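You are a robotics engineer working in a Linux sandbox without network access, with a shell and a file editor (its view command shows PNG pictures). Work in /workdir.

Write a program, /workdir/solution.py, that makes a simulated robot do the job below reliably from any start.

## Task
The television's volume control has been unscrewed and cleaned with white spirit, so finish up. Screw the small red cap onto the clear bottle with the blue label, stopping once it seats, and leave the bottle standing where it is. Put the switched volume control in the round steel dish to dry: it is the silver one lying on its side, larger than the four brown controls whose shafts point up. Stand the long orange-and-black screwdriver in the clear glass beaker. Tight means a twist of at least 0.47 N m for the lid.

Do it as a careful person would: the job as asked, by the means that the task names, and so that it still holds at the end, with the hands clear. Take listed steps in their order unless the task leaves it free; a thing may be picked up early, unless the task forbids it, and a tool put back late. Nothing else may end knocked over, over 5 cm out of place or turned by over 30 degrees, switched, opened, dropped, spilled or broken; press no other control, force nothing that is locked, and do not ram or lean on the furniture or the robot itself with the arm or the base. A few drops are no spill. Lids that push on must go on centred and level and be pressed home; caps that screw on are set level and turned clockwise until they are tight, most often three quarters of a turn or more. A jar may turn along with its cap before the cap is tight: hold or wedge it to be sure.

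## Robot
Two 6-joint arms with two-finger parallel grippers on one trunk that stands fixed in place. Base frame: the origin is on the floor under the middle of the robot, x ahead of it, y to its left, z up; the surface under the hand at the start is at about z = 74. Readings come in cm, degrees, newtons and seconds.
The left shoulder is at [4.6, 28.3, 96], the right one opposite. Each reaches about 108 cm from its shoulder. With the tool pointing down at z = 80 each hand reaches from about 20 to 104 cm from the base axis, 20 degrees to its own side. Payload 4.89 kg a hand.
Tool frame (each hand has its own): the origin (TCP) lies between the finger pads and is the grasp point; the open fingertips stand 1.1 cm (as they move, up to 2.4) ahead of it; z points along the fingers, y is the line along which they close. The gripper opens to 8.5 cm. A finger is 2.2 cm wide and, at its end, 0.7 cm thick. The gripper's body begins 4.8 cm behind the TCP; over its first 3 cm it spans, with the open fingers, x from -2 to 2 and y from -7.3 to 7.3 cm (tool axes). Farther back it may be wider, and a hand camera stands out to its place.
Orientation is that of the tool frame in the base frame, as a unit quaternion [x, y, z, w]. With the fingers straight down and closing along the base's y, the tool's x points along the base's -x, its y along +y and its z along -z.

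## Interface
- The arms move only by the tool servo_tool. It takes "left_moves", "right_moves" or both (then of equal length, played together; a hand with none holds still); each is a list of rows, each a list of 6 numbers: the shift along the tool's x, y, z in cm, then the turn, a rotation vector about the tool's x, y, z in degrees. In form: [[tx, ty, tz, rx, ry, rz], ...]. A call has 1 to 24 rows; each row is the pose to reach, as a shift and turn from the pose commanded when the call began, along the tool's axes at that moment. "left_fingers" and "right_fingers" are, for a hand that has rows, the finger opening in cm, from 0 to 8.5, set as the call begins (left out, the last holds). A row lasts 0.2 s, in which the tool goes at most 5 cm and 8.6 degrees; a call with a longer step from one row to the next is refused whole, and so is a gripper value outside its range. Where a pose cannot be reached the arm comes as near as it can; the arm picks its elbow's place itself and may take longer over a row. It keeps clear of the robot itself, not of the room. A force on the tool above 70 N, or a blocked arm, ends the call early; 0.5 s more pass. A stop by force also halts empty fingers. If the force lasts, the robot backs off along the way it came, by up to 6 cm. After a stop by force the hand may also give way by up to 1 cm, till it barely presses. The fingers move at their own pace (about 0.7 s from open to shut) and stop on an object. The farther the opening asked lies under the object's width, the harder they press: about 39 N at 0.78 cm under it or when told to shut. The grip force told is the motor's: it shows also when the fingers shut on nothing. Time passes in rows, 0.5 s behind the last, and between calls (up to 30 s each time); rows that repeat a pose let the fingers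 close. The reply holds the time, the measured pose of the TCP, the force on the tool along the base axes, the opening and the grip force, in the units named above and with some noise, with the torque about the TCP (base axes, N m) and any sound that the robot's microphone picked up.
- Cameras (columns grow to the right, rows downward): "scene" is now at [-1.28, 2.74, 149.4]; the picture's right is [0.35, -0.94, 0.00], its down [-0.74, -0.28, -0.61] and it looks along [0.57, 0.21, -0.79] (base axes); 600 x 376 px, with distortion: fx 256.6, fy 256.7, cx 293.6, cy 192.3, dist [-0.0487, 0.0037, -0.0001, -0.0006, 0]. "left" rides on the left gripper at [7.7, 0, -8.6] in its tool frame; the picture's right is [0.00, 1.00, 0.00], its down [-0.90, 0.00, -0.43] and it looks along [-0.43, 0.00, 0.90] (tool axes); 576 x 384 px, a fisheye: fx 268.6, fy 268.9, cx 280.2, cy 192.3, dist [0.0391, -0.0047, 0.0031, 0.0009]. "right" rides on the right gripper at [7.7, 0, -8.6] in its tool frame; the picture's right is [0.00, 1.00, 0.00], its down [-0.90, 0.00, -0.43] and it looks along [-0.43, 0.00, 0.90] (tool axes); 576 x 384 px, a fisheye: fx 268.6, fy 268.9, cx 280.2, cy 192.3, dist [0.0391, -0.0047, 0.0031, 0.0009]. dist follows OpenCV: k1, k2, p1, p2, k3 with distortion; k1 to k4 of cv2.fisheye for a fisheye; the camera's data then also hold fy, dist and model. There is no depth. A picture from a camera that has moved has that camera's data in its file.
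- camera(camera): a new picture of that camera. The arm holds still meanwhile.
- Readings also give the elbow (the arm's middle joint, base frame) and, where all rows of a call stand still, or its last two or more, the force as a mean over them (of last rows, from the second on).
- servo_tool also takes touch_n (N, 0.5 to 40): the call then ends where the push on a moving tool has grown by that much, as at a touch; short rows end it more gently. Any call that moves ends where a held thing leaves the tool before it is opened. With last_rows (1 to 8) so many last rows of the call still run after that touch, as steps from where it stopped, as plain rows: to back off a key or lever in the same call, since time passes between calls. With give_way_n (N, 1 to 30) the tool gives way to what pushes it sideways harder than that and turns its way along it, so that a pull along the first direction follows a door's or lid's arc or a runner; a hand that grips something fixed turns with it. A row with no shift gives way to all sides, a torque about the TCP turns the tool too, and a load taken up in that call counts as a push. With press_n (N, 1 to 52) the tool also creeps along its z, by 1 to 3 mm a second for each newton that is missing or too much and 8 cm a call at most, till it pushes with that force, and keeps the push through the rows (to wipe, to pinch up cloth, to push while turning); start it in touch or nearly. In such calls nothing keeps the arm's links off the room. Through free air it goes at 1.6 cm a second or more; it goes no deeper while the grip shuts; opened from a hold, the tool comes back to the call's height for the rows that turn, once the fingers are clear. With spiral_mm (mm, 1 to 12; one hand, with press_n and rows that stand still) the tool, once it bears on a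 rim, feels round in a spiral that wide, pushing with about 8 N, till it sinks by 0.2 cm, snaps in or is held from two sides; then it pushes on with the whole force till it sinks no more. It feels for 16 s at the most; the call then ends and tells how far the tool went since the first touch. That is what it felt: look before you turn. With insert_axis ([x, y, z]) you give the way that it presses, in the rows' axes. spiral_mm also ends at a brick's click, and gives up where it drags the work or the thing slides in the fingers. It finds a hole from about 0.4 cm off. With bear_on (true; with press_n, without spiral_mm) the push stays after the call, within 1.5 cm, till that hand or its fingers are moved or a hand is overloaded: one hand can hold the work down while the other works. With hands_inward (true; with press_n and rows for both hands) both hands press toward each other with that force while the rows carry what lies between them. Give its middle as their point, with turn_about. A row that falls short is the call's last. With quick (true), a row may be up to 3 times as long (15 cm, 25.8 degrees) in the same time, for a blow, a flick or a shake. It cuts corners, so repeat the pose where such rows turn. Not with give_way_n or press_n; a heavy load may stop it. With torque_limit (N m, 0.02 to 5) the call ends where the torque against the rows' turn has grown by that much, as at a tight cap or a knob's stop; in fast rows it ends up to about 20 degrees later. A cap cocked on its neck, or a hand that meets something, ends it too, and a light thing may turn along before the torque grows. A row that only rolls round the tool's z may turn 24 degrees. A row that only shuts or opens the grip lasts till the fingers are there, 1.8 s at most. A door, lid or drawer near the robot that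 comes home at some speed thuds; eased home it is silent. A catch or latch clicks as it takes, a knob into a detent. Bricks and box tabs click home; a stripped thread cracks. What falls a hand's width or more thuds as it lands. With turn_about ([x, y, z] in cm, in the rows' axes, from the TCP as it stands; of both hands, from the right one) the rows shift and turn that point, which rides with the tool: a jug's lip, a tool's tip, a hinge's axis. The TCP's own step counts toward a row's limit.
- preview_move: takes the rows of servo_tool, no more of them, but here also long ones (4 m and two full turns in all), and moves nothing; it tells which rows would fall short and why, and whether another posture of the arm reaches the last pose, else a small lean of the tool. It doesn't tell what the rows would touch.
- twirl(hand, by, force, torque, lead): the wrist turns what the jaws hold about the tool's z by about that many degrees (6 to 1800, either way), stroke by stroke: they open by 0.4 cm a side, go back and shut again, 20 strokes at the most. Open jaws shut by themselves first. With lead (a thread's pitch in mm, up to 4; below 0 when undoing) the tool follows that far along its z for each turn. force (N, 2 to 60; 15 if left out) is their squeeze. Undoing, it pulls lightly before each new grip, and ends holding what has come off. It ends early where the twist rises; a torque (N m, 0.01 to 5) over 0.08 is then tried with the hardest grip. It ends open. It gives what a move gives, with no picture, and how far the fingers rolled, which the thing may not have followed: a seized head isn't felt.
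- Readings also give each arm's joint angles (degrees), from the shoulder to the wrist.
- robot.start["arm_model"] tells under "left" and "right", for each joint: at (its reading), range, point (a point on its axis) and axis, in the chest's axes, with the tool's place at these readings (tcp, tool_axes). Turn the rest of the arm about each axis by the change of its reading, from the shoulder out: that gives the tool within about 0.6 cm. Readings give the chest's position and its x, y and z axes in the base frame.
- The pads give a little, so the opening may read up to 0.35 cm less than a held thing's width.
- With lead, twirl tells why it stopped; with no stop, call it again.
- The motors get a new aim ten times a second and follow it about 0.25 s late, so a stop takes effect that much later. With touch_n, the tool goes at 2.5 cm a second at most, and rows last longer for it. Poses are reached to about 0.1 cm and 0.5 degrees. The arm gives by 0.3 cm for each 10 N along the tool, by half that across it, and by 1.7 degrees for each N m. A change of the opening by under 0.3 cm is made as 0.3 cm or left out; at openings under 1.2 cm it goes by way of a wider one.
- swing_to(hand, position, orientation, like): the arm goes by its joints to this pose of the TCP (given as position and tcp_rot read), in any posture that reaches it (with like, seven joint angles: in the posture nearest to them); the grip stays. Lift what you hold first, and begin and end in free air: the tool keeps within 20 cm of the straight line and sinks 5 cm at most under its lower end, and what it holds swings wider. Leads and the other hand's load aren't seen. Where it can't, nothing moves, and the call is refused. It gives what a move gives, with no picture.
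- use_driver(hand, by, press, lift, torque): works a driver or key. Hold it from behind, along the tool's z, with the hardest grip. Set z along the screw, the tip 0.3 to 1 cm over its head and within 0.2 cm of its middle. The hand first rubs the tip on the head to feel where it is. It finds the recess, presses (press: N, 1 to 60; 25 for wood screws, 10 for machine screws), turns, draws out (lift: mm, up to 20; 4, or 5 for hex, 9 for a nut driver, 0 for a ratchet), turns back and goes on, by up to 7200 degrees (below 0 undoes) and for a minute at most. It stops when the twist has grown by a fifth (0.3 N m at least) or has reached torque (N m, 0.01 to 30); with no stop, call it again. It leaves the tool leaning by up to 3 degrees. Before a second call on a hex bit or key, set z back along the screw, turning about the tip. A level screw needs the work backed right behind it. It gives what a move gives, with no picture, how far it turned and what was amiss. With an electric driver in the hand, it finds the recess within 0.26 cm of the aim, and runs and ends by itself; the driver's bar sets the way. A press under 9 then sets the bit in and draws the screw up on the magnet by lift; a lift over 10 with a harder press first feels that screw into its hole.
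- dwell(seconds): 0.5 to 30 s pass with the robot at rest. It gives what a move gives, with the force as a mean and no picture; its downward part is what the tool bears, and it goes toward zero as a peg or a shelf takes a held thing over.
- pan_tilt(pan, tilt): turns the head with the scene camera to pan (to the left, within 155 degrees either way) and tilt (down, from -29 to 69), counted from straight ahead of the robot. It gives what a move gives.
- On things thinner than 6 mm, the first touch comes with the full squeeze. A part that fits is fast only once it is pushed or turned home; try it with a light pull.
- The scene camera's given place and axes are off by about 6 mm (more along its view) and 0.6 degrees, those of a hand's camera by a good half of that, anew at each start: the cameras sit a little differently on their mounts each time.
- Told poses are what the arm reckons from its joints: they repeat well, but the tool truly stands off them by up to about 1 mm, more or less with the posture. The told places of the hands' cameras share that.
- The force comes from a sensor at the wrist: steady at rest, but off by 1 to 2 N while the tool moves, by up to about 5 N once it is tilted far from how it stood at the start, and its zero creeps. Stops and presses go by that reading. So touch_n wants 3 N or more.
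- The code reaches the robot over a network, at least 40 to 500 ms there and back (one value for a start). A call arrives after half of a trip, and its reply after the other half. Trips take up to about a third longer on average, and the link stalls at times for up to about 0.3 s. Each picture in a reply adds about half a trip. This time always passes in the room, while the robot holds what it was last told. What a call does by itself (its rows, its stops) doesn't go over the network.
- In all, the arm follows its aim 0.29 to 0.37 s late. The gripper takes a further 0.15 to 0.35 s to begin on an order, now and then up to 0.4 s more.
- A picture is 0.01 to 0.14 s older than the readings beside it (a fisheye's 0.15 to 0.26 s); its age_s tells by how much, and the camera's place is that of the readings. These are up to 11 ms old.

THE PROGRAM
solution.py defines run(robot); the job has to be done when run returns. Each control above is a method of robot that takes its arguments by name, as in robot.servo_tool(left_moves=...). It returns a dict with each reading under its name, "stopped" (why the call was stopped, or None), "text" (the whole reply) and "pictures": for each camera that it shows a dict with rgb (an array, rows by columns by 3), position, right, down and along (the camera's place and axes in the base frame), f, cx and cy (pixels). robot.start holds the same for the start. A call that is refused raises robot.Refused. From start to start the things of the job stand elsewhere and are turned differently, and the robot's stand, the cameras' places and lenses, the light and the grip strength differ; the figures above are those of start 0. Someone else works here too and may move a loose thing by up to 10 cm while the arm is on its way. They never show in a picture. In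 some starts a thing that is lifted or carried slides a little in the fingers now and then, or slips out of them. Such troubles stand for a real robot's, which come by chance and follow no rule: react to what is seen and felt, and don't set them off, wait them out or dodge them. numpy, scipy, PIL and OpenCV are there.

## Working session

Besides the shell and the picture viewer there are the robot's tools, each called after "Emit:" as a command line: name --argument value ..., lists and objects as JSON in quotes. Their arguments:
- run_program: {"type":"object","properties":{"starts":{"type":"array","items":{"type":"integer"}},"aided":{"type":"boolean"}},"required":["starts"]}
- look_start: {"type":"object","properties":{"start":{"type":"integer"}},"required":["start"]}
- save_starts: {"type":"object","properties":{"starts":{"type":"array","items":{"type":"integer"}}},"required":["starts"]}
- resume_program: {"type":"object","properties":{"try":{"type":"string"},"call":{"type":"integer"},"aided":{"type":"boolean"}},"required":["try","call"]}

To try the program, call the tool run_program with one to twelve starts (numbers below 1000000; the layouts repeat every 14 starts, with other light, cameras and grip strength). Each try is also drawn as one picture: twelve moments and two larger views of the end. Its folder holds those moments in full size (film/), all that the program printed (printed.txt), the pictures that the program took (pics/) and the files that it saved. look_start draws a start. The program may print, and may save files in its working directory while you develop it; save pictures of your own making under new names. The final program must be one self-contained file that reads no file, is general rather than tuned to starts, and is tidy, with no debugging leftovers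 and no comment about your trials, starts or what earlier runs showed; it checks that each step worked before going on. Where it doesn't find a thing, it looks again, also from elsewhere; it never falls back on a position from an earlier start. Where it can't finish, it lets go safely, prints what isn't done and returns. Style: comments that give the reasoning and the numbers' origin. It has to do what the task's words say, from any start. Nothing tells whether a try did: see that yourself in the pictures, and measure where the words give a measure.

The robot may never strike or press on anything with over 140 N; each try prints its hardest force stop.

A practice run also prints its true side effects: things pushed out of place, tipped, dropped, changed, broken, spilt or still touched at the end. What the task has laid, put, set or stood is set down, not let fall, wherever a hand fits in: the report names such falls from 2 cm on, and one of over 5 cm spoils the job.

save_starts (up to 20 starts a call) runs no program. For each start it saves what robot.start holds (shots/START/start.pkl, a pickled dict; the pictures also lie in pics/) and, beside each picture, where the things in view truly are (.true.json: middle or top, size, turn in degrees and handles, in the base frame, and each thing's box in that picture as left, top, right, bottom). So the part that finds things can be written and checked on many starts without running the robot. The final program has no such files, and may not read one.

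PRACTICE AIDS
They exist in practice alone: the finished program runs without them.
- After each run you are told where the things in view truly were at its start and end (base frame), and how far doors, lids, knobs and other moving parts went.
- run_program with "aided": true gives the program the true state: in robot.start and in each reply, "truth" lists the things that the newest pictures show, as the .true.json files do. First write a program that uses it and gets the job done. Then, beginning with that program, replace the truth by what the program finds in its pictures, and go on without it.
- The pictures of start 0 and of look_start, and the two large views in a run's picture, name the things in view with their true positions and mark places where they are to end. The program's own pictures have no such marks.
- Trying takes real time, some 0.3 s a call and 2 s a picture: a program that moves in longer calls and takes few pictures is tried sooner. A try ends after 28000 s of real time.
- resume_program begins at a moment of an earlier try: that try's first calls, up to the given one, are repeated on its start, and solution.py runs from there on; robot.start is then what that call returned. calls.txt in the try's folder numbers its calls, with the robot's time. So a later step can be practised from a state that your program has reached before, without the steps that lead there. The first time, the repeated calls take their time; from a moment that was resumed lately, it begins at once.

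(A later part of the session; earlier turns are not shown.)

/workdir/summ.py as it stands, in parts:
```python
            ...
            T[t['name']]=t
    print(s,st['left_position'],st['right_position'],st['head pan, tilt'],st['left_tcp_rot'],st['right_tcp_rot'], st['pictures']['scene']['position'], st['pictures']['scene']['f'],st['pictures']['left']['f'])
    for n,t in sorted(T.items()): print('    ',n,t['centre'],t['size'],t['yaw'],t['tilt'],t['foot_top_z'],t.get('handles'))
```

View /workdir/pics/ms.png

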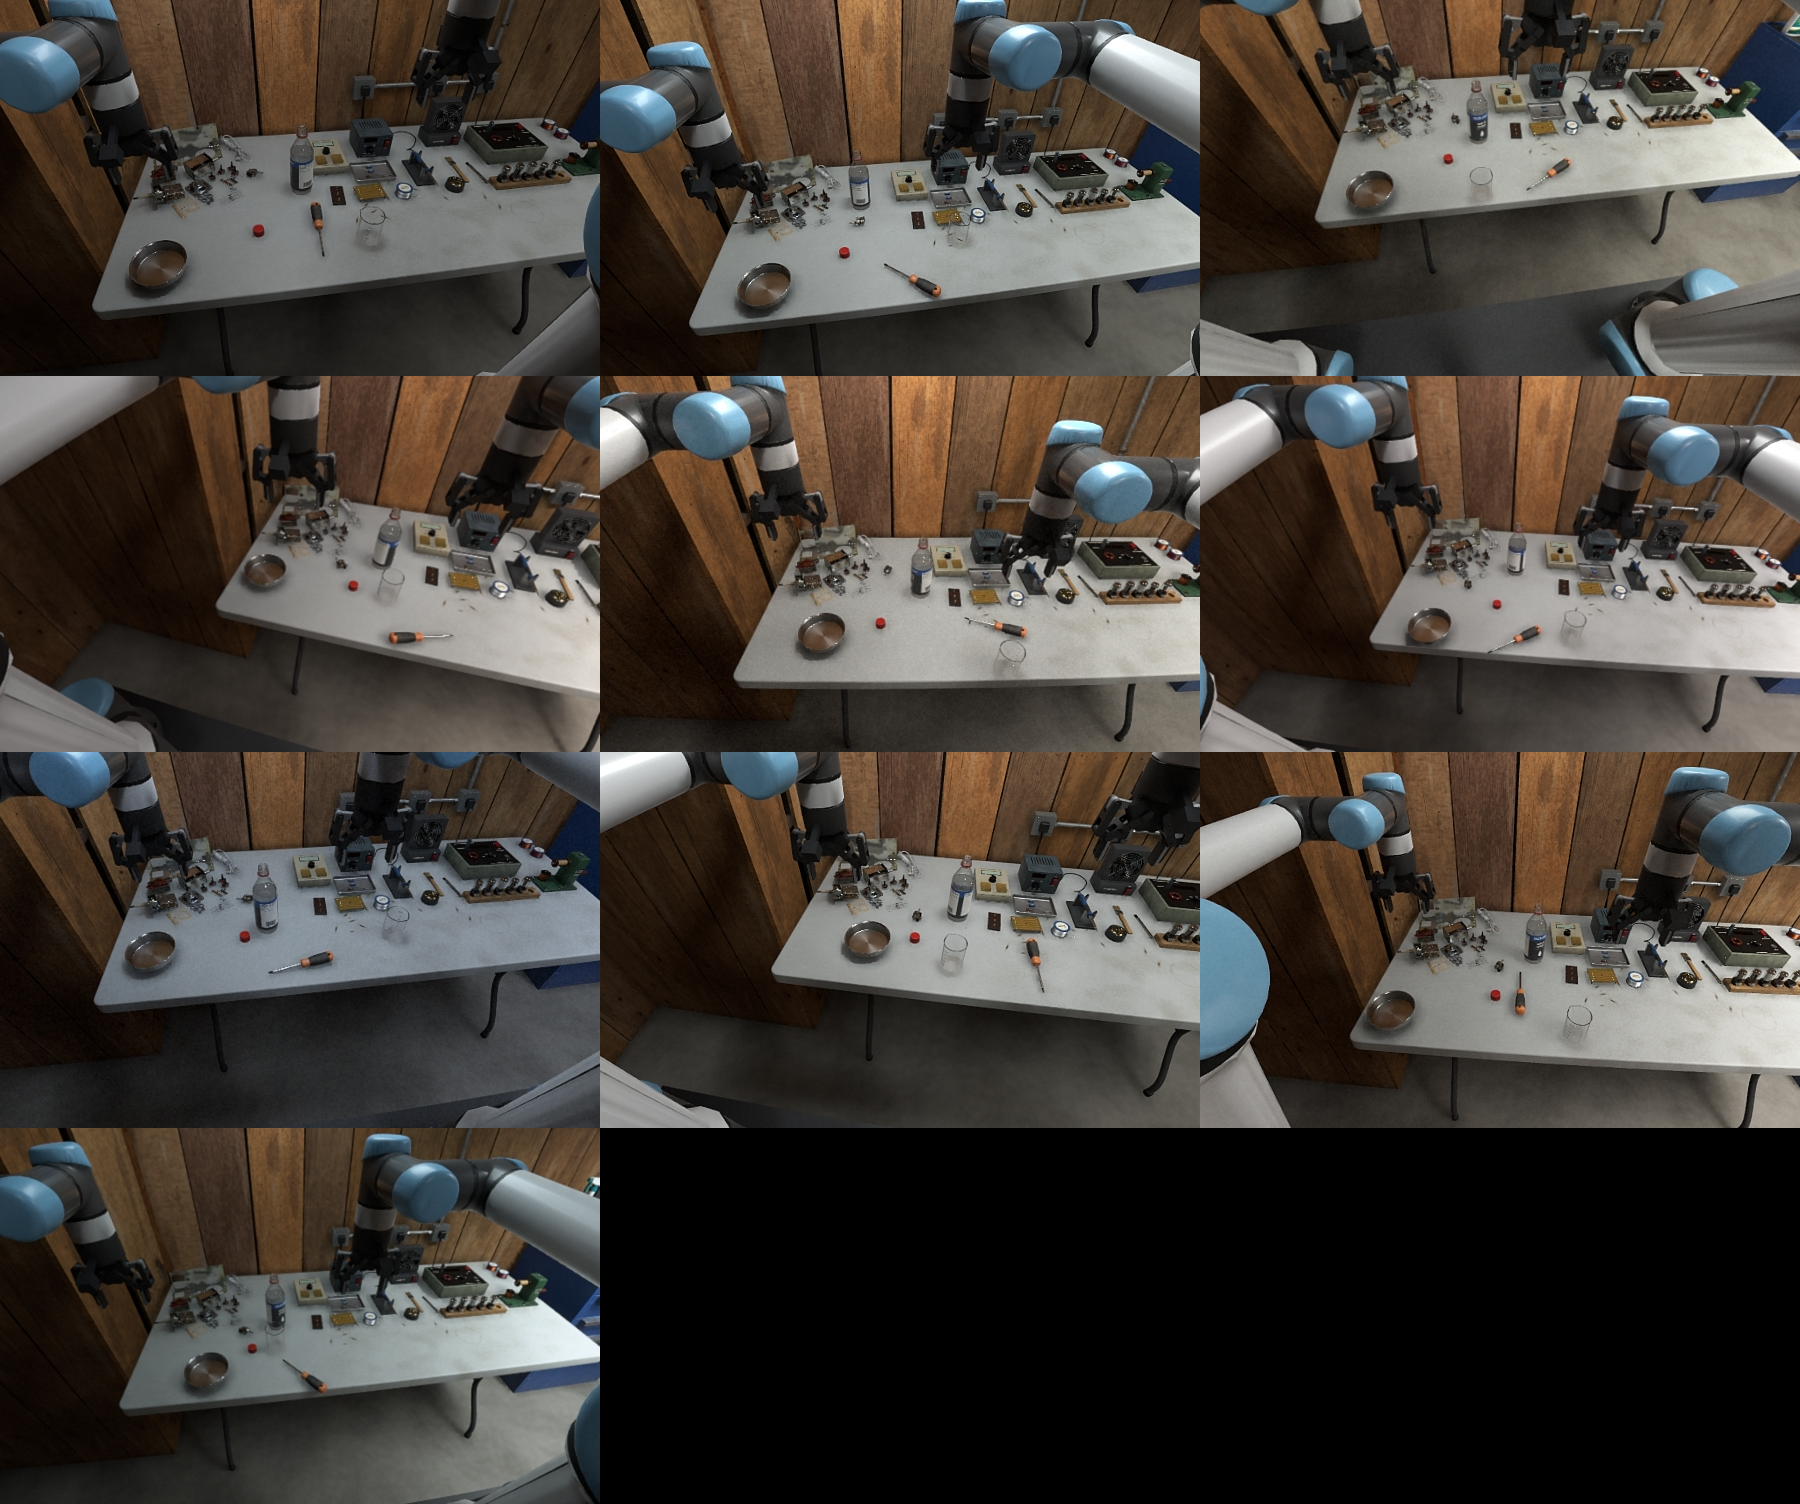

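View /workdir/pics/z.png

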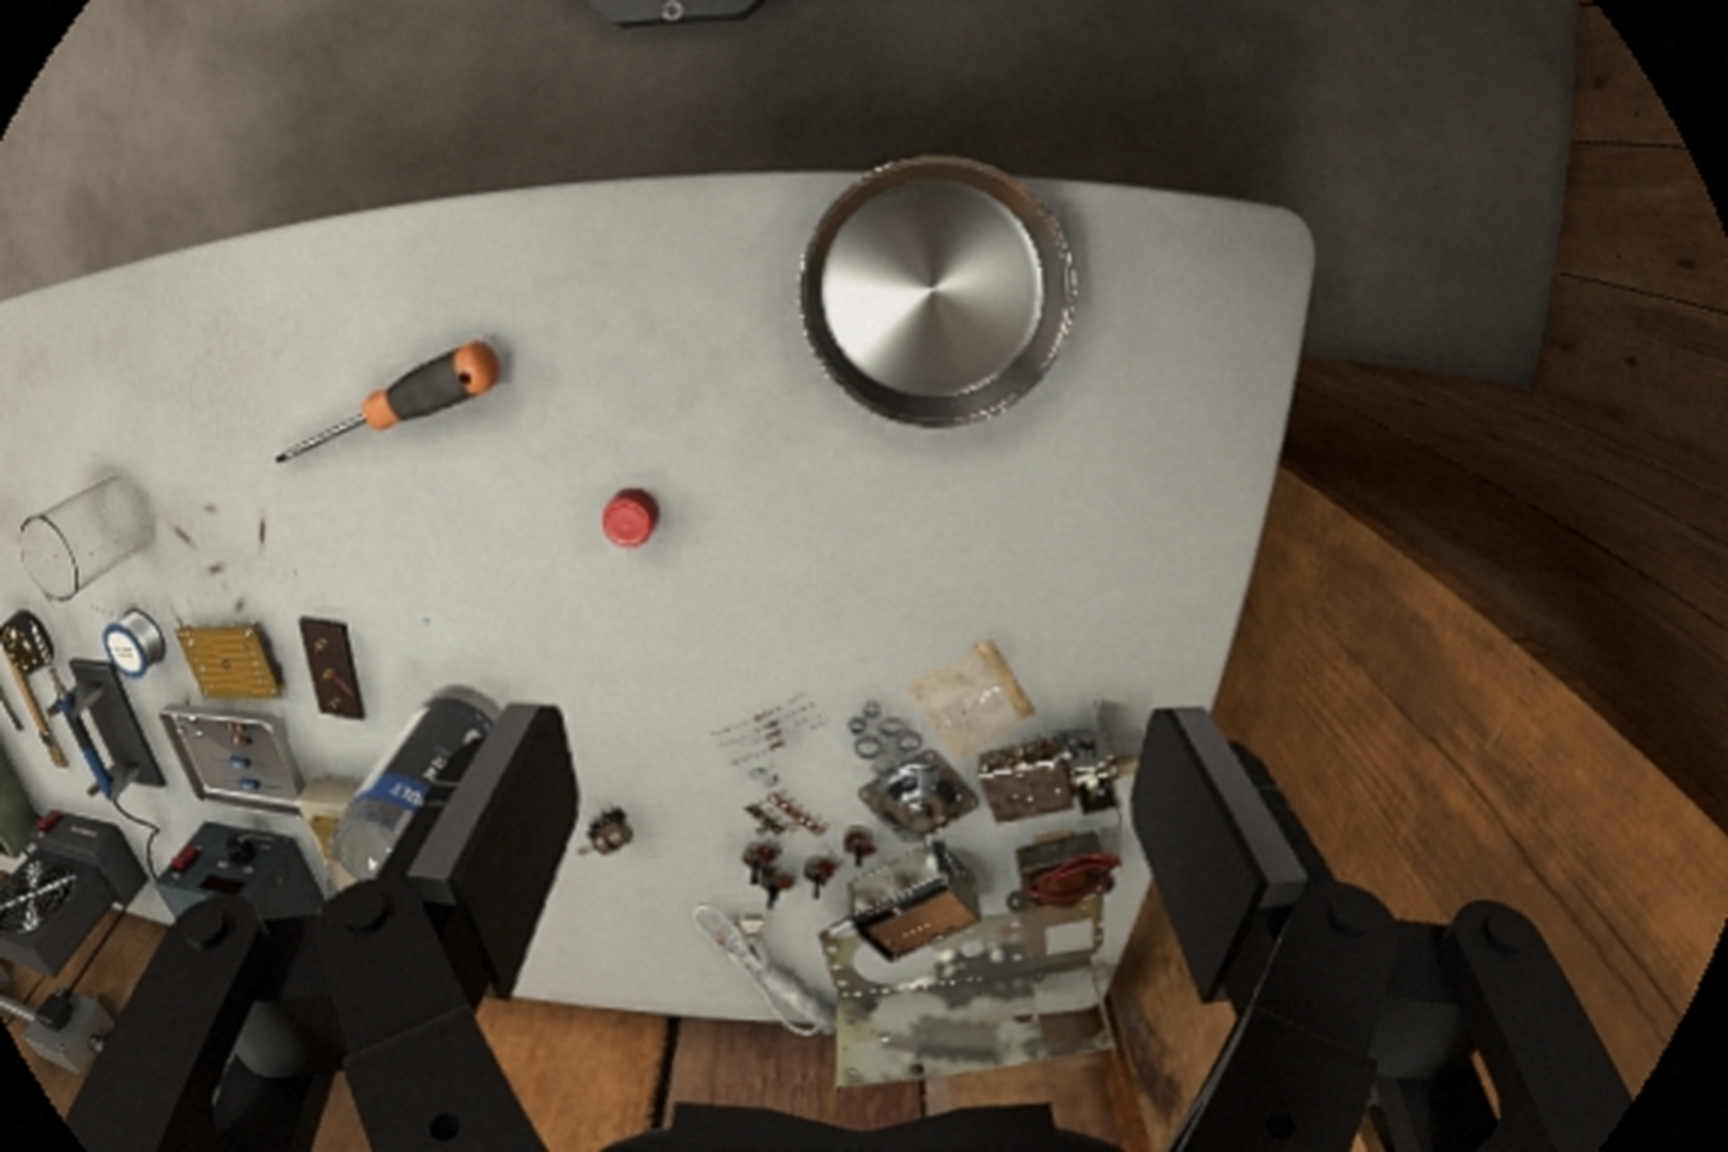

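```bash
mkdir -p /workdir/dev && cd /workdir/dev && cat > base.py <<'E'
import numpy as np, cv2, pickle, json
from scipy.spatial.transform import Rotation as Rot
TABLE=74.0
def unit(v):
    v=np.asarray(v,float); return v/np.linalg.norm(v,axis=-1,keepdims=True)
def tool_axes(heading, lean, spin=0.0):
    return (Rot.from_euler('z',heading,degrees=True)*Rot.from_euler('y',180-lean,degrees=True)*Rot.from_euler('z',spin,degrees=True)).as_matrix()
class View:
    def __init__(s,p):
        s.rgb=np.asarray(p['rgb']); s.pos=np.array(p['position'],float)
        s.R=Rot.from_matrix(np.array([p['right'],p['down'],p['along']],float).T).as_matrix()
        s.f=np.array([p['f'],p.get('fy',p['f'])]); s.c=np.array([p['cx'],p['cy']]); s.dist=np.array(p['dist'],float); s.fish=p['model']=='fisheye'
    def project(s,P):
        q=(np.asarray(P,float)-s.pos)@s.R
        r=np.maximum(np.hypot(q[...,0],q[...,1]),1e-9); k=s.dist
        if s.fish:
            t=np.arctan2(r,q[...,2]); t2=t*t
            d=t*(1+t2*(k[0]+t2*(k[1]+t2*(k[2]+t2*k[3]))))
            xy=q[...,:2]*(d/r)[...,None]
        else:
            z=np.maximum(q[...,2],1e-3); x=q[...,0]/z; y=q[...,1]/z; r2=np.minimum(x*x+y*y,4)
            g=1+r2*(k[0]+r2*(k[1]+r2*k[4]))
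            xy=np.stack([x*g+2*k[2]*x*y+k[3]*(r2+2*x*x),y*g+k[2]*(r2+2*y*y)+2*k[3]*x*y],-1)
        return xy*s.f+s.c
    def rays(s,uv):
        uv=np.asarray(uv,float); xy=(uv-s.c)/s.f; k=s.dist
        if s.fish:
            d=np.maximum(np.linalg.norm(xy,axis=-1),1e-9); t=d.copy()
            for _ in range(8):
                t2=t*t; t=d/(1+t2*(k[0]+t2*(k[1]+t2*(k[2]+t2*k[3]))))
            q=np.concatenate([xy*(np.sin(t)/d)[...,None],np.cos(t)[...,None]],-1)
        else:
            u=xy.copy()
            for _ in range(8):
                r2=(u*u).sum(-1,keepdims=True); u=xy/(1+r2*(k[0]+r2*k[1]))
            q=unit(np.concatenate([u,np.ones_like(u[...,:1])],-1))
        return q@s.R.T
    def on_plane(s,uv,z):
        d=s.rays(uv); return s.pos+d*((z-s.pos[2])/d[...,2])[...,None]
    def sample(s,img,P):
        uv=s.project(P).astype(np.float32); sh=uv.shape[:-1]
        uv=uv.reshape(-1,sh[-1],2)
        o=cv2.remap(img,uv[...,0],uv[...,1],cv2.INTER_LINEAR)
        return o.reshape(sh+img.shape[2:])
def grid(x0,x1,y0,y1,z,step):
    X,Y=np.meshgrid(np.arange(x1,x0,-step),np.arange(y1,y0,-step),indexing='ij')
    return np.stack([X,Y,np.full_like(X,z)],-1)
class Kin:
    def __init__(s,model,chest,axes):
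        A=np.array(axes,float).T; c=np.array(chest,float)
        s.idx=[i for i,a in enumerate(model['axis']) if np.linalg.norm(a)>0.5]
        s.at=np.array(model['at'])[s.idx]; s.rng=np.array(model['range'])[s.idx]
        s.pt=np.array(model['point'])[s.idx]@A.T+c; s.ax=unit(np.array(model['axis'])[s.idx]@A.T)
        s.tcp=A@model['tcp']+c; s.R=Rot.from_matrix(A@np.array(model['tool_axes']).T).as_matrix()
    def fk(s,q):
        R=np.eye(3); t=np.zeros(3); pts=[];axs=[]
        for p,a,d in zip(s.pt,s.ax,np.radians(q-s.at)):
            pts.append(R@p+t); axs.append(R@a)
            Q=cv2.Rodrigues(a*d)[0]; t=t+R@(p-Q@p); R=R@Q
        return R@s.tcp+t,R@s.R,np.array(pts),np.array(axs)
    def ik(s,p,R,q):
        q=np.array(q,float)
        for _ in range(40):
            p0,R0,pts,axs=s.fk(q)
            e=np.concatenate([p-p0,20*cv2.Rodrigues(R@R0.T)[0].ravel()])
            if np.linalg.norm(e)<0.02: return q if ((q>s.rng[:,0])&(q<s.rng[:,1])).all() else None
            J=np.vstack([np.cross(axs,p0-pts).T,20*axs.T])
            d=np.degrees(np.linalg.solve(J.T@J+0.3*np.eye(6),J.T@e))
            q+=d*min(1,20/np.abs(d).max()); q[2]=max(q[2],1)
        return None
def load(s): return pickle.load(open(f'/workdir/shots/{s}/start.pkl','rb'))
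def truth(s):
    T={}
    for c in ['scene','left','right']:
        for t in json.load(open(f'/workdir/shots/{s}/pics/000_{c}.true.json'))['things']: T[t['name']]=t
    return T
E
cat > t1.py <<'E'
from base import *
st=load(0)
K={h:Kin(st['arm_model'][h],st['chest position'],st['chest axes']) for h in ['left','right']}
for s in range(14):
    T=truth(s); b=np.array(T['white spirit bottle']['centre']); b[2]=99.5
    c=np.array(T['switched volume control']['centre']); c[2]=76.5
    out=[]
    for name,P in (('b',b),('c',c)):
      for h in K:
        k=K[h]; d=P-k.pt[0]; hd=np.degrees(np.arctan2(d[1],d[0]))+(8 if h=='left' else -8)
        for lean in range(0,70,5):
            q=k.ik(P,tool_axes(hd,lean),k.at)
            if q is not None and q[2]>15: break
        out.append((name,h,round(hd),lean))
    print(s,out)
ims=[]
for s in [1,3,7,12]:
    v=View(load(s)['pictures']['scene']); G=grid(30,130,-70,70,74,0.25); im=v.sample(v.rgb,G).copy()
    im=np.clip(im*1.5,0,255).astype(np.uint8)
    for x in range(40,130,20): cv2.putText(im,str(x),(0,int((130-x)*4)),0,0.4,(255,255,0)); im[int((130-x)*4),::4]=255
    for y in range(-60,70,20): cv2.putText(im,str(y),(int((70-y)*4),395),0,0.4,(255,255,0)); im[::4,int((70-y)*4)]=255
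    ims.append(im)
cv2.imwrite('/workdir/pics/z.png',np.vstack([np.hstack(ims[:2]),np.hstack(ims[2:])])[...,::-1])
E
python3 t1.py
```

```text
0 [('b', 'left', -26, 25), ('b', 'right', 12, 0), ('c', 'left', -16, 0), ('c', 'right', 27, 0)]
1 [('b', 'left', -22, 20), ('b', 'right', 16, 5), ('c', 'left', -14, 20), ('c', 'right', 19, 30)]
2 [('b', 'left', -21, 20), ('b', 'right', 17, 10), ('c', 'left', -11, 35), ('c', 'right', 20, 65)]
3 [('b', 'left', -25, 5), ('b', 'right', 17, 0), ('c', 'left', -20, 25), ('c', 'right', 14, 15)]
4 [('b', 'left', -27, 35), ('b', 'right', 10, 0), ('c', 'left', -16, 30), ('c', 'right', 17, 30)]
5 [('b', 'left', -18, 30), ('b', 'right', 16, 25), ('c', 'left', -21, 0), ('c', 'right', 20, 0)]
6 [('b', 'left', -25, 5), ('b', 'right', 17, 0), ('c', 'left', -17, 10), ('c', 'right', 19, 15)]
7 [('b', 'left', -25, 15), ('b', 'right', 15, 0), ('c', 'left', -18, 0), ('c', 'right', 25, 0)]
8 [('b', 'left', -27, 10), ('b', 'right', 15, 0), ('c', 'left', -16, 15), ('c', 'right', 19, 20)]
9 [('b', 'left', -19, 25), ('b', 'right', 17, 20), ('c', 'left', -10, 0), ('c', 'right', 31, 10)]
10 [('b', 'left', -23, 0), ('b', 'right', 20, 0), ('c', 'left', -15, 15), ('c', 'right', 19, 25)]
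11 [('b', 'left', -23, 25), ('b', 'right', 14, 10), ('c', 'left', -17, 0), ('c', 'right', 22, 5)]
12 [('b', 'left', -23, 30), ('b', 'right', 13, 10), ('c', 'left', -17, 0), ('c', 'right', 23, 0)]
13 [('b', 'left', -22, 20), ('b', 'right', 16, 10), ('c', 'left', -15, 0), ('c', 'right', 24, 10)]
```

View /workdir/pics/z.png

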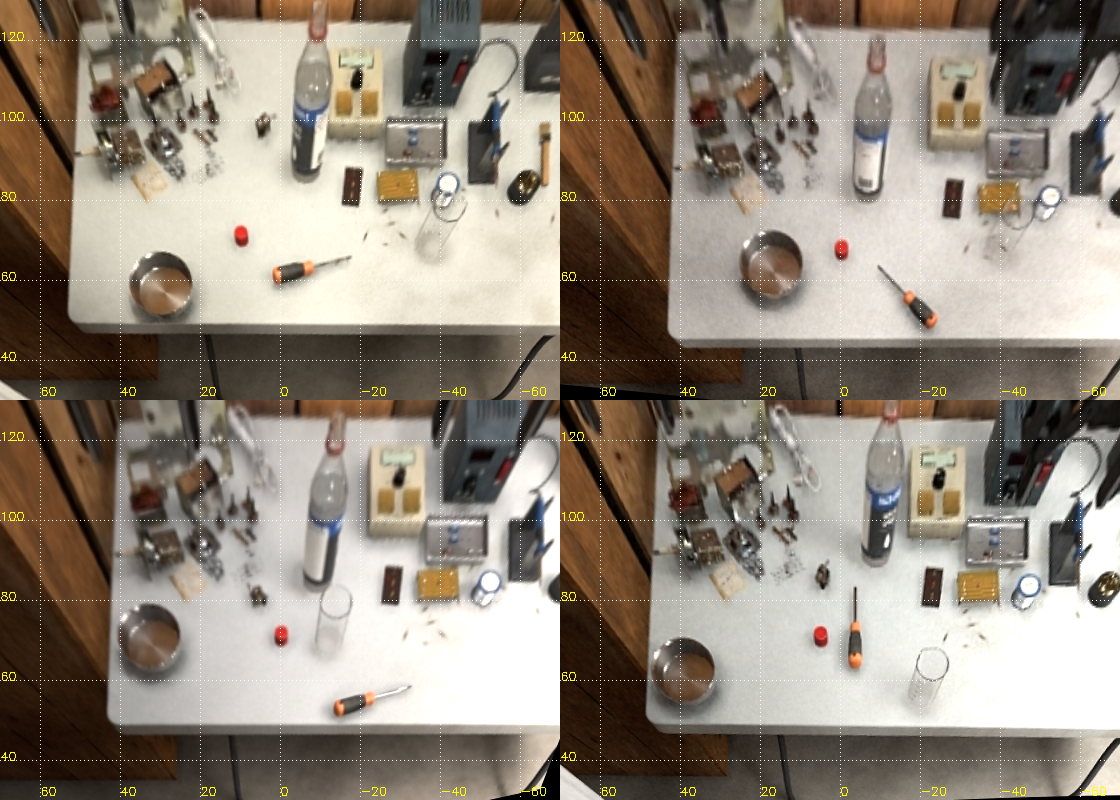

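```bash
cd /workdir/dev && cat > explore.py <<'E'
class Arm:
    pass
def run(robot):
    st={'r':robot.start}
    def pose(h):
        r=st['r']; return np.array(r[h+'_position']),Rot.from_quat(r[h+'_tcp_rot']).as_matrix()
    def move(h,p,R,**kw):
        for _ in range(3):
            p0,R0=pose(h); d=R0.T@(np.array(p)-p0); w=Rot.from_matrix(R0.T@R).as_rotvec(degrees=True)
            n=max(1,int(np.ceil(max(np.linalg.norm(d)/4,np.linalg.norm(w)/7))))
            rows=[list(np.concatenate([d,w])*(i+1)/n) for i in range(min(n,24))]
            st['r']=r=robot.servo_tool(**{h+'_moves':rows},**kw)
            print(h,r['t'],r['stopped'],list(r['pictures']),np.round(pose(h)[0]-p,2),r[h+'_joint angles'])
            if n<=24: break
    shots=[]
    def snap(c):
        r=robot.camera(camera=c); shots.append((c,r)); 
    T={t['name']:t for t in robot.start['truth']}
    b=np.array(T['white spirit bottle']['centre']); c=np.array(T['switched volume control']['centre'])
    move('left',(60,22,108),tool_axes(0,0)); print(st['r']['text']); snap('left'); print(shots[-1][1]['text'])
    move('left',(80,15,106),tool_axes(-10,0)); snap('left')
    move('left',(c[0],c[1]+2,90),tool_axes(-15,20)); snap('left')
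    move('left',(c[0],c[1],82),tool_axes(-15,20)); snap('left')
    move('left',(c[0],c[1],106),tool_axes(-15,20))
    move('left',(55,15,100),tool_axes(-15,40))
    move('right',(b[0]-8,b[1]-2,104),tool_axes(15,10)); snap('right')
    move('right',(b[0]-1,b[1],102),tool_axes(15,10)); snap('right');snap('left')
    move('right',(b[0]-12,b[1]-3,98),tool_axes(15,40)); snap('right');snap('left')
    move('right',(b[0]-0,b[1],102),tool_axes(15,40),right_fingers=3.4); snap('right');snap('left'); snap('scene')
    pickle.dump(shots,open('shots.pkl','wb'))
E
cat base.py explore.py > ../solution.py
```

```text
(no output)
```

Emit:
run_program --starts '[1]' --aided true

```text
start 1: the program ran to its end; ended at 29 s after 22 calls; force stops 0; side effects: none; picture: runs/002_start1/film.png
truly, at the start (base frame, cm): white spirit bottle middle [87.5, -5.9, 86.1], turned -145.0 degrees; switched volume control middle [97.3, 4.5, 75.2], turned -58.0 degrees; steel parts dish middle [55.8, 28.7, 76.1], turned -167.0 degrees; cross screwdriver middle [62.4, -7.6, 75.5], turned -73.0 degrees; lab beaker middle [69.0, -36.8, 78.7], turned 94.0 degrees; lid middle [70.0, 10.0, 75.1], turned -90.0 degrees
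truly, at the end (base frame, cm): white spirit bottle middle [87.5, -5.9, 86.1], turned -145.0 degrees; switched volume control middle [97.3, 4.5, 75.2], turned -58.0 degrees; steel parts dish middle [55.8, 28.7, 76.1], turned -167.0 degrees; cross screwdriver middle [62.4, -7.6, 75.5], turned -73.0 degrees; lab beaker middle [69.0, -36.8, 78.7], turned 94.0 degrees; lid middle [70.0, 10.0, 75.1], turned -90.0 degrees; meter range dial middle [103.3, -17.5, 79.1], turned to 0.0 degrees (shut 0.0, open 180.0); turret board middle [83.0, -17.5, 74.9], turned -96.0 degrees; component meter middle [103.5, -17.5, 76.6], turned -90.0 degrees; circuit board middle [82.5, -28.5, 74.8], turned -86.0 degrees; small electrolytic capacitor middle [90.8, 17.6, 74.3], turned -55.0 degrees; 1M control shaft middle [99.8, 16.7, 76.4], turned to 0.0 degrees (shut 0.0, open 280.0); orange-white-red resistor middle [85.7, 17.7, 74.2], turned -62.0 degrees; small electrolytic capacitor middle [91.6, 18.6, 74.3], turned -56.0 degrees; brown-black-brown resistor middle [86.6, 18.3, 74.2], turned -60.0 degrees; brown-red-red resistor middle [87.5, 18.5, 74.2], turned -60.0 degrees
truly, parts that move: channel shaft turns from 0 (shut) to 330 (open) degrees: 0 at the start, 0 to 0 on the way, 0 at the end; volume shaft turns from 0 (shut) to 300 (open) degrees: 0 at the start, 0 to 0 on the way, 0 at the end; 1M control shaft turns from 0 (shut) to 280 (open) degrees: 0 at the start, 0 to 0 on the way, 0 at the end; 500R control shaft turns from 0 (shut) to 280 (open) degrees: 0 at the start, 0 to 0 on the way, 0 at the end; 250K control shaft turns from 0 (shut) to 280 (open) degrees: 0 at the start, 0 to 0 on the way, 0 at the end; meter range dial turns from 0 (shut) to 180 (open) degrees: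 0 at the start, 0 to 0 on the way, 0 at the end
left 1.2 None [] [-0.02  0.01 -0.02] [6.9, 9.8, 0.0, 88.6, 98.3, 90.0, 6.9]
t: 1.2
left_position: [59.98, 22.01, 107.98]
left_tcp_rot: [0.0, 1.0, 0.0, 0.0]
left_force: [-0.1, -0.4, -0.1]
left_torque: [0.03, -0.02, -0.01]
left_finger_gap: 8.51
left_gripper_force: 0.0
left_joint angles: [6.9, 9.8, 0.0, 88.6, 98.3, 90.0, 6.9]
left_elbow: [13.11, 40.41, 137.9]
right_position: [51.63, -21.59, 121.26]
right_tcp_rot: [0.001, 1.0, 0.0, -0.001]
right_force: [0.1, -0.4, -0.2]
right_torque: [0.06, 0.01, 0.0]
right_finger_gap: 8.51
right_gripper_force: 0.1
right_joint angles: [8.6, -0.5, 0.0, 80.2, 79.6, 90.0, 8.7]
right_elbow: [5.49, -41.39, 138.5]
left joints allow a turn about the tool's z of: [180.0, -160.0]
chest position: [-0.02, 0.01, 96.0]
chest axes: [[1.0, 0.0, 0.0001], [0.0, 1.0, 0.0], [-0.0001, 0.0, 1.0]]
head pan, tilt: [8.8, 46.8]
taken
left 3.8 None [] [-0.02 -0.03  0.  ] [10.3, 42.3, 0.0, 43.6, 85.7, 90.1, 0.6]
left 7.5 None [] [ 0.08 -0.09  0.22] [13.2, 70.7, 0.0, 20.3, 111.4, 89.1, -1.9]
left 10.3 None [] [ 0.    0.1  -0.08] [14.5, 75.8, 0.0, 21.9, 117.8, 89.9, -0.9]
left 12.6 None [] [ -0.12   0.03 -12.63] [14.5, 77.4, 0.0, 1.8, 99.3, 89.9, -0.4]
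left 16.9 None [] [ 0.11 -0.01  0.  ] [14.9, 2.8, 0.0, 129.2, 171.8, 89.7, 0.0]
right 19.6 None [] [0.01 0.08 0.  ] [15.5, 39.3, 0.0, 54.7, 103.8, 90.3, 0.5]
right 21.4 None [] [-0.07 -0.05  0.12] [15.3, 53.1, 0.0, 33.0, 96.1, 89.7, 0.3]
right 24.3 None [] [ 0.02  0.   -0.1 ] [15.6, 29.5, 0.0, 96.7, 166.5, 90.5, 0.2]
right 26.9 None [] [ 0.07  0.01 -0.04] [15.2, 41.6, 0.0, 68.7, 150.1, 89.9, 0.3]
```

```bash
cd /workdir; ls runs/002_start1 runs/002_start1/*/ | head -80; cat runs/002_start1/calls.txt | head -8; cat > dev/mont.py <<'E'
import sys,cv2,numpy as np
def mont(ims,cols,out='/workdir/pics/z.png',scale=1.0,rgb=False):
    ims=[cv2.imread(i) if isinstance(i,str) else (i[...,::-1] if rgb else i) for i in ims]
    ims=[np.dstack([i]*3) if i.ndim==2 else i for i in ims]
    if scale!=1: ims=[cv2.resize(i,None,fx=scale,fy=scale,interpolation=cv2.INTER_AREA if scale<1 else cv2.INTER_CUBIC) for i in ims]
    h=max(i.shape[0] for i in ims); w=max(i.shape[1] for i in ims); rows=-(-len(ims)//cols)
    W=np.zeros((rows*h,cols*w,3),np.uint8)
    for k,i in enumerate(ims): W[k//cols*h:k//cols*h+i.shape[0],k%cols*w:k%cols*w+i.shape[1]]=i
    cv2.imwrite(out,W)
if __name__=='__main__': mont(sys.argv[3:],int(sys.argv[1]),scale=float(sys.argv[2]))
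E
python3 dev/mont.py 3 1 $(ls runs/002_start1/pics/*.png | grep -v 000_)
```

```text
runs/002_start1:
calls.txt
film
film.png
pics
printed.txt
shots.pkl
solution.py

runs/002_start1/film/:
00_0s.png
01_7s.png
02_7s.png
03_13s.png
04_13s.png
05_20s.png
06_20s.png
07_25s.png
08_25s.png
09_28s.png
10_28s.png
11_29s.png

runs/002_start1/pics/:
000_left.json
000_left.png
000_right.json
000_right.png
000_scene.json
000_scene.png
002_left.json
002_left.png
004_left.json
004_left.png
007_left.json
007_left.png
009_left.json
009_left.png
015_right.json
015_right.png
017_right.json
017_right.png
018_left.json
018_left.png
020_right.json
020_right.png
022_left.json
022_left.png
024_right.json
024_right.png
025_left.json
025_left.png
026_scene.json
026_scene.png
1 1.2 s servo_tool
2 1.5 s camera
3 3.8 s servo_tool
4 4.1 s camera
5 7.5 s servo_tool
6 7.8 s camera
7 10.3 s servo_tool
8 10.7 s camera
```

View /workdir/pics/z.png

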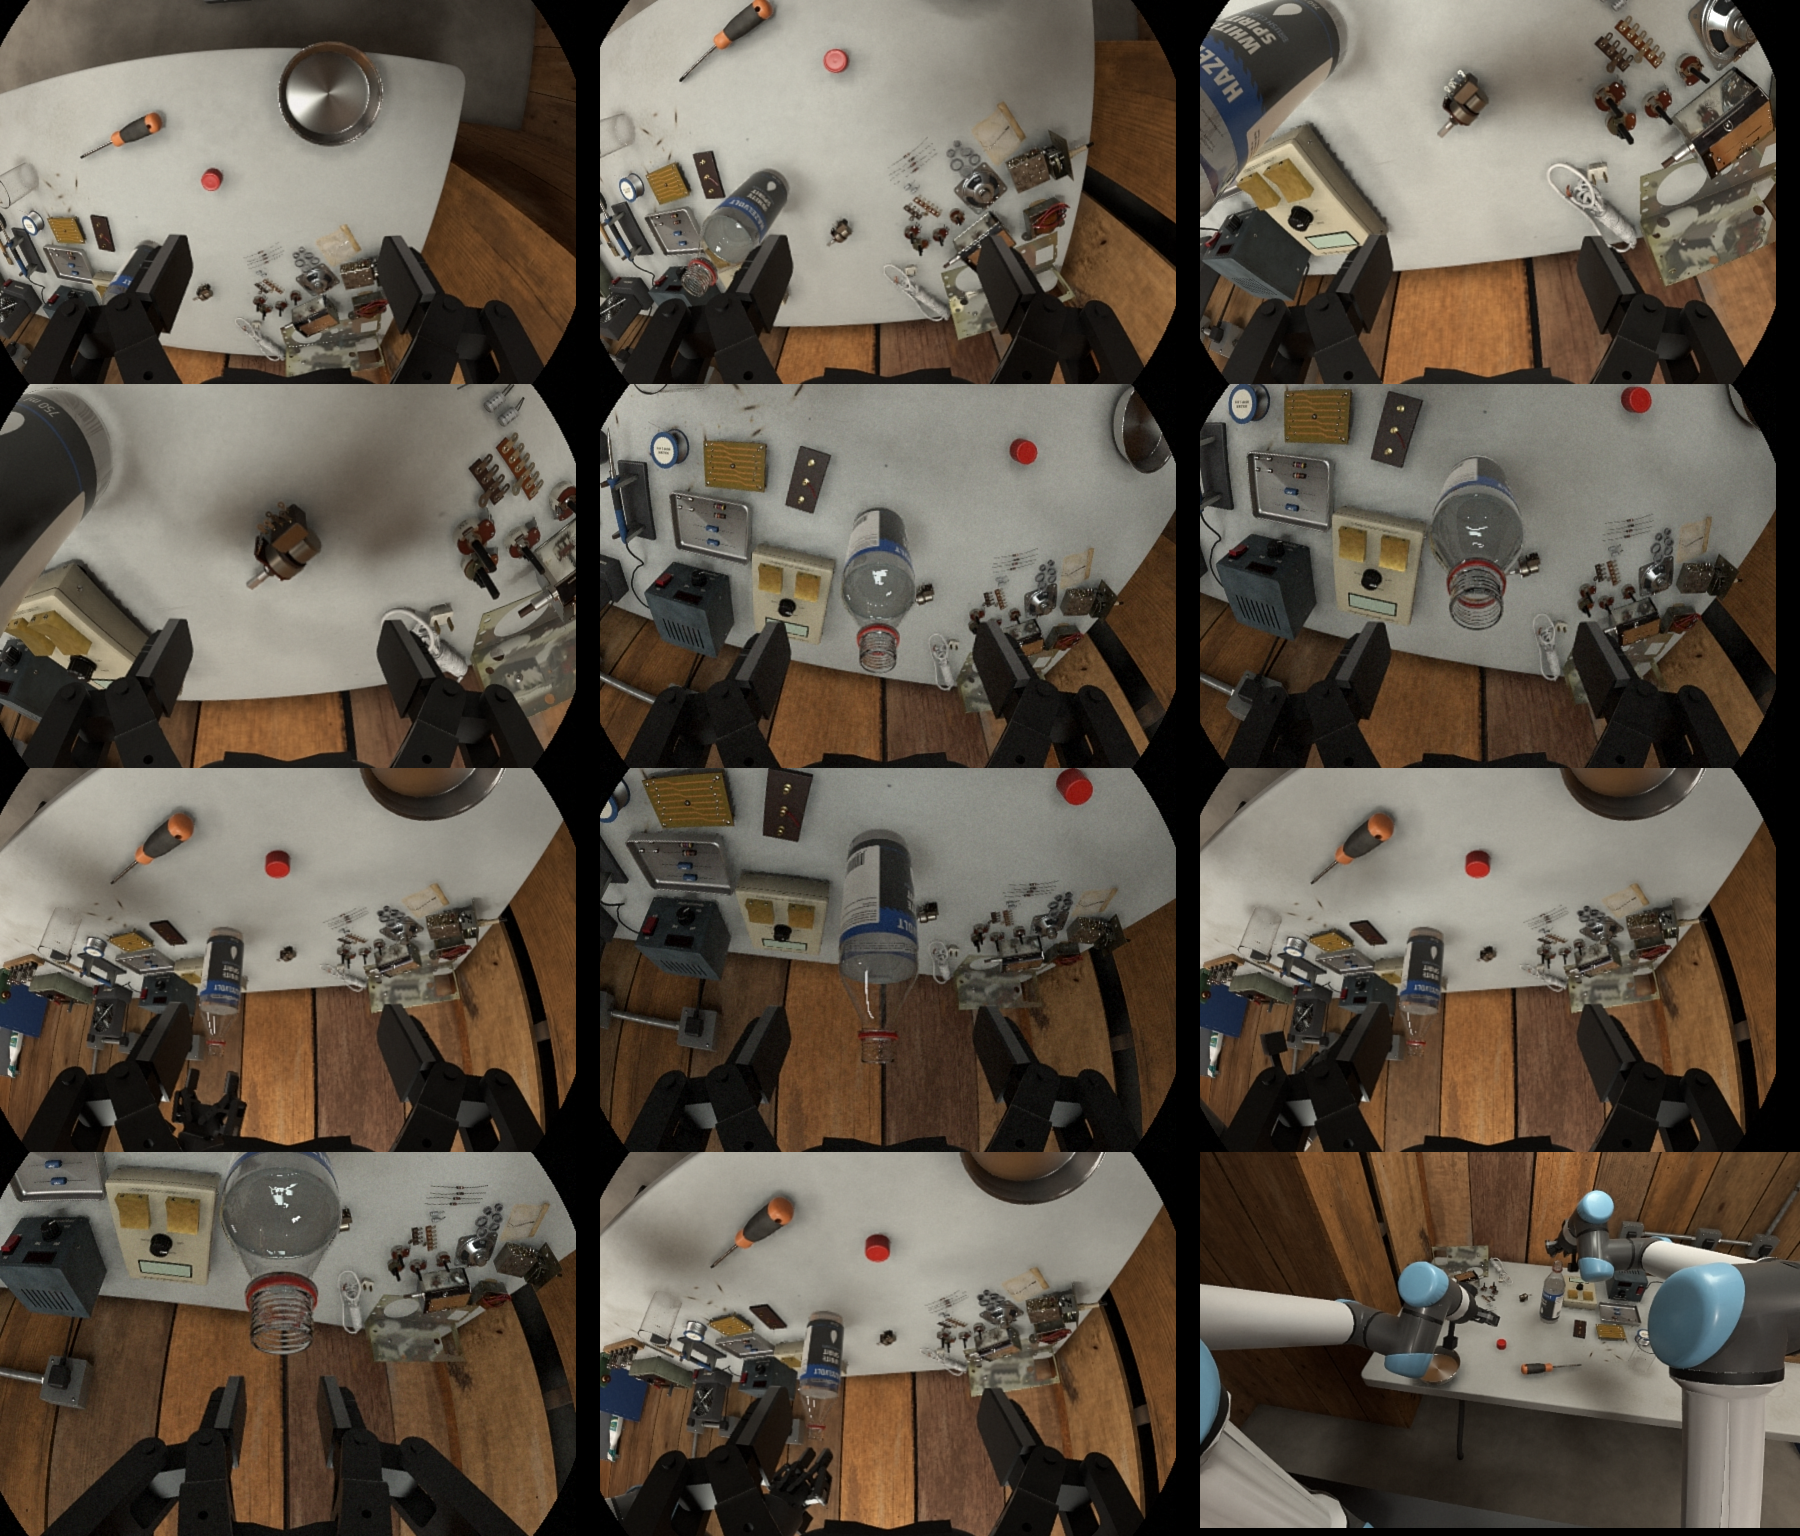

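```bash
cd /workdir/dev && cat > t2.py <<'E'
from base import *
from mont import mont
S=pickle.load(open('../runs/002_start1/shots.pkl','rb'))
V=[View(r['pictures'][c]) for c,r in S]
def side(v,c,z0,z1,w,step):
    d=np.array(c)-v.pos[:2]; e=unit([-d[1],d[0],0])
    Z,U=np.meshgrid(np.arange(z1,z0,-step),np.arange(w,-w,-step),indexing='ij')
    P=np.array([c[0],c[1],0])+U[...,None]*e+Z[...,None]*np.array([0,0,1])
    im=np.clip(v.sample(v.rgb,P)*1.7,0,255).astype(np.uint8)
    for z in range(int(z0)+1,int(z1)+1):
        y=int((z1-z)/step); im[y,::6]=(255,255,0); cv2.putText(im,str(z),(0,y),0,0.35,(255,255,0))
    for u in range(-int(w)+1,int(w)): im[::6,int((w-u)/step)]=(0,255,255)
    return im
def top(v,c,z,w,step):
    im=np.clip(v.sample(v.rgb,grid(c[0]-w,c[0]+w,c[1]-w,c[1]+w,z,step))*1.5,0,255).astype(np.uint8)
    for u in range(-int(w)+1,int(w)): im[::6,int((w-u)/step)]=(0,255,255); im[int((w-u)/step),::6]=(0,255,255)
    return im
b=(87.5,-5.9)
a=side(V[7],b,73,100,5,1/30)
a2=side(V[9],b,93,99.7,3.3,1/60)
a3=top(V[3],(97.3,4.5),75.2,3.3,1/60)
a4=top(V[2],(97.3,4.5),75.2,3.3,1/60)
a5=top(V[5],b,95.7,3.3,1/60)
W=np.zeros((810,1100,3),np.uint8); W[:a.shape[0],:a.shape[1]]=a[:810]
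for k,i in enumerate([a2,a3,a5,a4]): W[k//2*405:k//2*405+i.shape[0],300+k%2*400:300+k%2*400+i.shape[1]]=i
mont([W],1,rgb=True)
print(S[3][1]['truth'][:3])
E
python3 t2.py
```

```text
[{'name': 'white spirit bottle', 'centre': [87.5, -5.9, 86.1], 'size': [7.6, 7.6, 24.3], 'yaw': -145.0, 'tilt': 0, 'foot_top_z': [74.0, 98.3]}, {'name': 'switched volume control', 'centre': [97.3, 4.5, 75.2], 'size': [4.0, 3.6, 2.4], 'yaw': -58.0, 'tilt': 0, 'foot_top_z': [74.0, 76.4]}, {'name': 'steel parts dish', 'centre': [55.8, 28.7, 76.1], 'size': [15.0, 14.6, 4.2], 'yaw': -167.0, 'tilt': 0, 'foot_top_z': [74.0, 78.2]}]
```

View /workdir/pics/z.png

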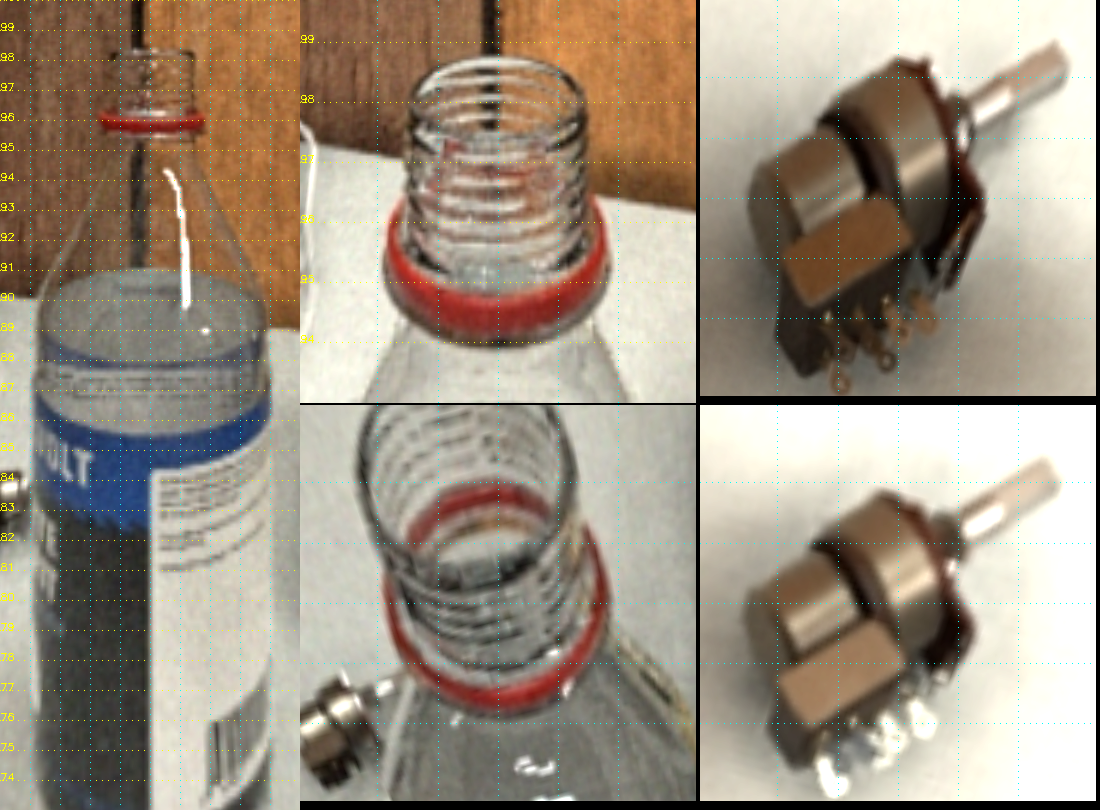

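```bash
cd /workdir/dev && cat > t3.py <<'E'
from base import *
v=View(load(1)['pictures']['left'])
for uv in [(1575,5),(1535,385),(1300,355)]: print(v.on_plane(np.array(uv)/3,0))
for uv in [(1312,250),(1215,700),(1130,980),(700,172),(700,1015)]: print(v.on_plane(np.array(uv)/3,74))
for uv in [(1285,470),(1500,640),(1720,820)]:
    d=v.rays(np.array(uv)/3); print(d[1]/d[0], v.pos)
E
python3 t3.py
cat > explore2.py <<'E'
    move('right',(62,-12,95),tool_axes(0,0)); 
    move('left',(62,22,100),tool_axes(-90,45)); snap('left')
    move('left',(62,20,108),tool_axes(-90,65)); snap('left')
    move('right',(62,-12,95),tool_axes(90,0));  snap('left')
    move('right',(62,-12,95),tool_axes(90,0),right_fingers=3.4);  move('right',(62,-12,95),tool_axes(90,0)); snap('left')
    move('right',(62,-12,95),tool_axes(0,0)); snap('left')
    pickle.dump(shots,open('shots.pkl','wb'))
E
(cat base.py; sed '/^    move(.left.,(60,22,108)/,$d' explore.py; cat explore2.py) > ../solution.py
```

```text
[ -6.24732549 158.32189756   0.        ]
[ 68.15920248 158.7703868    0.        ]
[ 6.83806335e+01  1.00652082e+02 -1.42108547e-14]
[50.95025673 54.2663559  74.        ]
[84.72959408 53.16328411 74.        ]
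[119.89751054  53.72178341  74.        ]
[48.25865538 15.90838052 74.        ]
[124.13947975   9.47971967  74.        ]
2.061588766629948 [ 51.1   23.99 122.51]
1.9902246257410385 [ 51.1   23.99 122.51]
2.0575168781627666 [ 51.1   23.99 122.51]
```

Emit:
run_program --starts '[1]' --aided true

```text
start 1: the program ran to its end; ended at 20 s after 12 calls; force stops 0; side effects: none; picture: runs/003_start1/film.png
truly, at the start (base frame, cm): white spirit bottle middle [87.5, -5.9, 86.1], turned -145.0 degrees; switched volume control middle [97.3, 4.5, 75.2], turned -58.0 degrees; steel parts dish middle [55.8, 28.7, 76.1], turned -167.0 degrees; cross screwdriver middle [62.4, -7.6, 75.5], turned -73.0 degrees; lab beaker middle [69.0, -36.8, 78.7], turned 94.0 degrees; lid middle [70.0, 10.0, 75.1], turned -90.0 degrees
truly, at the end (base frame, cm): white spirit bottle middle [87.5, -5.9, 86.1], turned -145.0 degrees; switched volume control middle [97.3, 4.5, 75.2], turned -58.0 degrees; steel parts dish middle [55.8, 28.7, 76.1], turned -167.0 degrees; cross screwdriver middle [62.4, -7.6, 75.5], turned -73.0 degrees; lab beaker middle [69.0, -36.8, 78.7], turned 94.0 degrees; turret board middle [83.0, -17.5, 74.9], turned -96.0 degrees; lid middle [70.0, 10.0, 75.1], turned -90.0 degrees; circuit board middle [82.5, -28.5, 74.8], turned -86.0 degrees; solder reel middle [80.3, -40.7, 75.5], turned -90.0 degrees; small snap bushing middle [85.1, 25.7, 74.3], turned -90.0 degrees; orange-white-red resistor middle [85.7, 17.7, 74.2], turned -62.0 degrees; brown-black-brown resistor middle [86.6, 18.3, 74.2], turned -60.0 degrees; small snap bushing middle [86.6, 24.7, 74.3], turned -90.0 degrees; large snap bushing middle [86.6,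 27.3, 74.3], turned -90.0 degrees; brown-red-red resistor middle [87.5, 18.5, 74.2], turned -60.0 degrees; taped neon lamp packet middle [84.5, 33.1, 74.3], turned -90.0 degrees
truly, parts that move: meter range dial turns from 0 (shut) to 180 (open) degrees: 0 at the start, 0 to 0 on the way, 0 at the end; nylon tuning sleeve turns from 0 (shut) to 300 (open) degrees: -0 at the start, -0 to -0 on the way, -0 at the end
right 2.4 None [] [0.01 0.08 0.01] [16.1, 22.8, 0.0, 91.2, 113.8, 90.1, 16.2]
left 6.5 None [] [0.01 0.03 0.03] [-11.0, 13.6, 0.0, 104.4, 107.3, 45.9, -105.1]
left 8.4 None [] [ 0.01 -0.01 -0.08] [-13.7, 12.3, 0.0, 99.9, 85.8, 28.4, -119.5]
right 12.4 None [] [ 0.02 -0.04  0.03] [15.9, 22.5, 0.0, 91.7, 114.3, 89.8, -74.1]
right 14.7 None [] [ 0.01 -0.05 -0.06] [16.1, 22.6, 0.0, 91.6, 114.3, 90.2, -74.0]
right 15.8 None [] [-0.03  0.06  0.05] [16.2, 22.6, 0.0, 91.5, 114.1, 90.2, -73.9]
right 19.8 None [] [ 0.01 -0.02 -0.04] [15.9, 22.6, 0.0, 91.7, 114.3, 89.7, 15.9]
```

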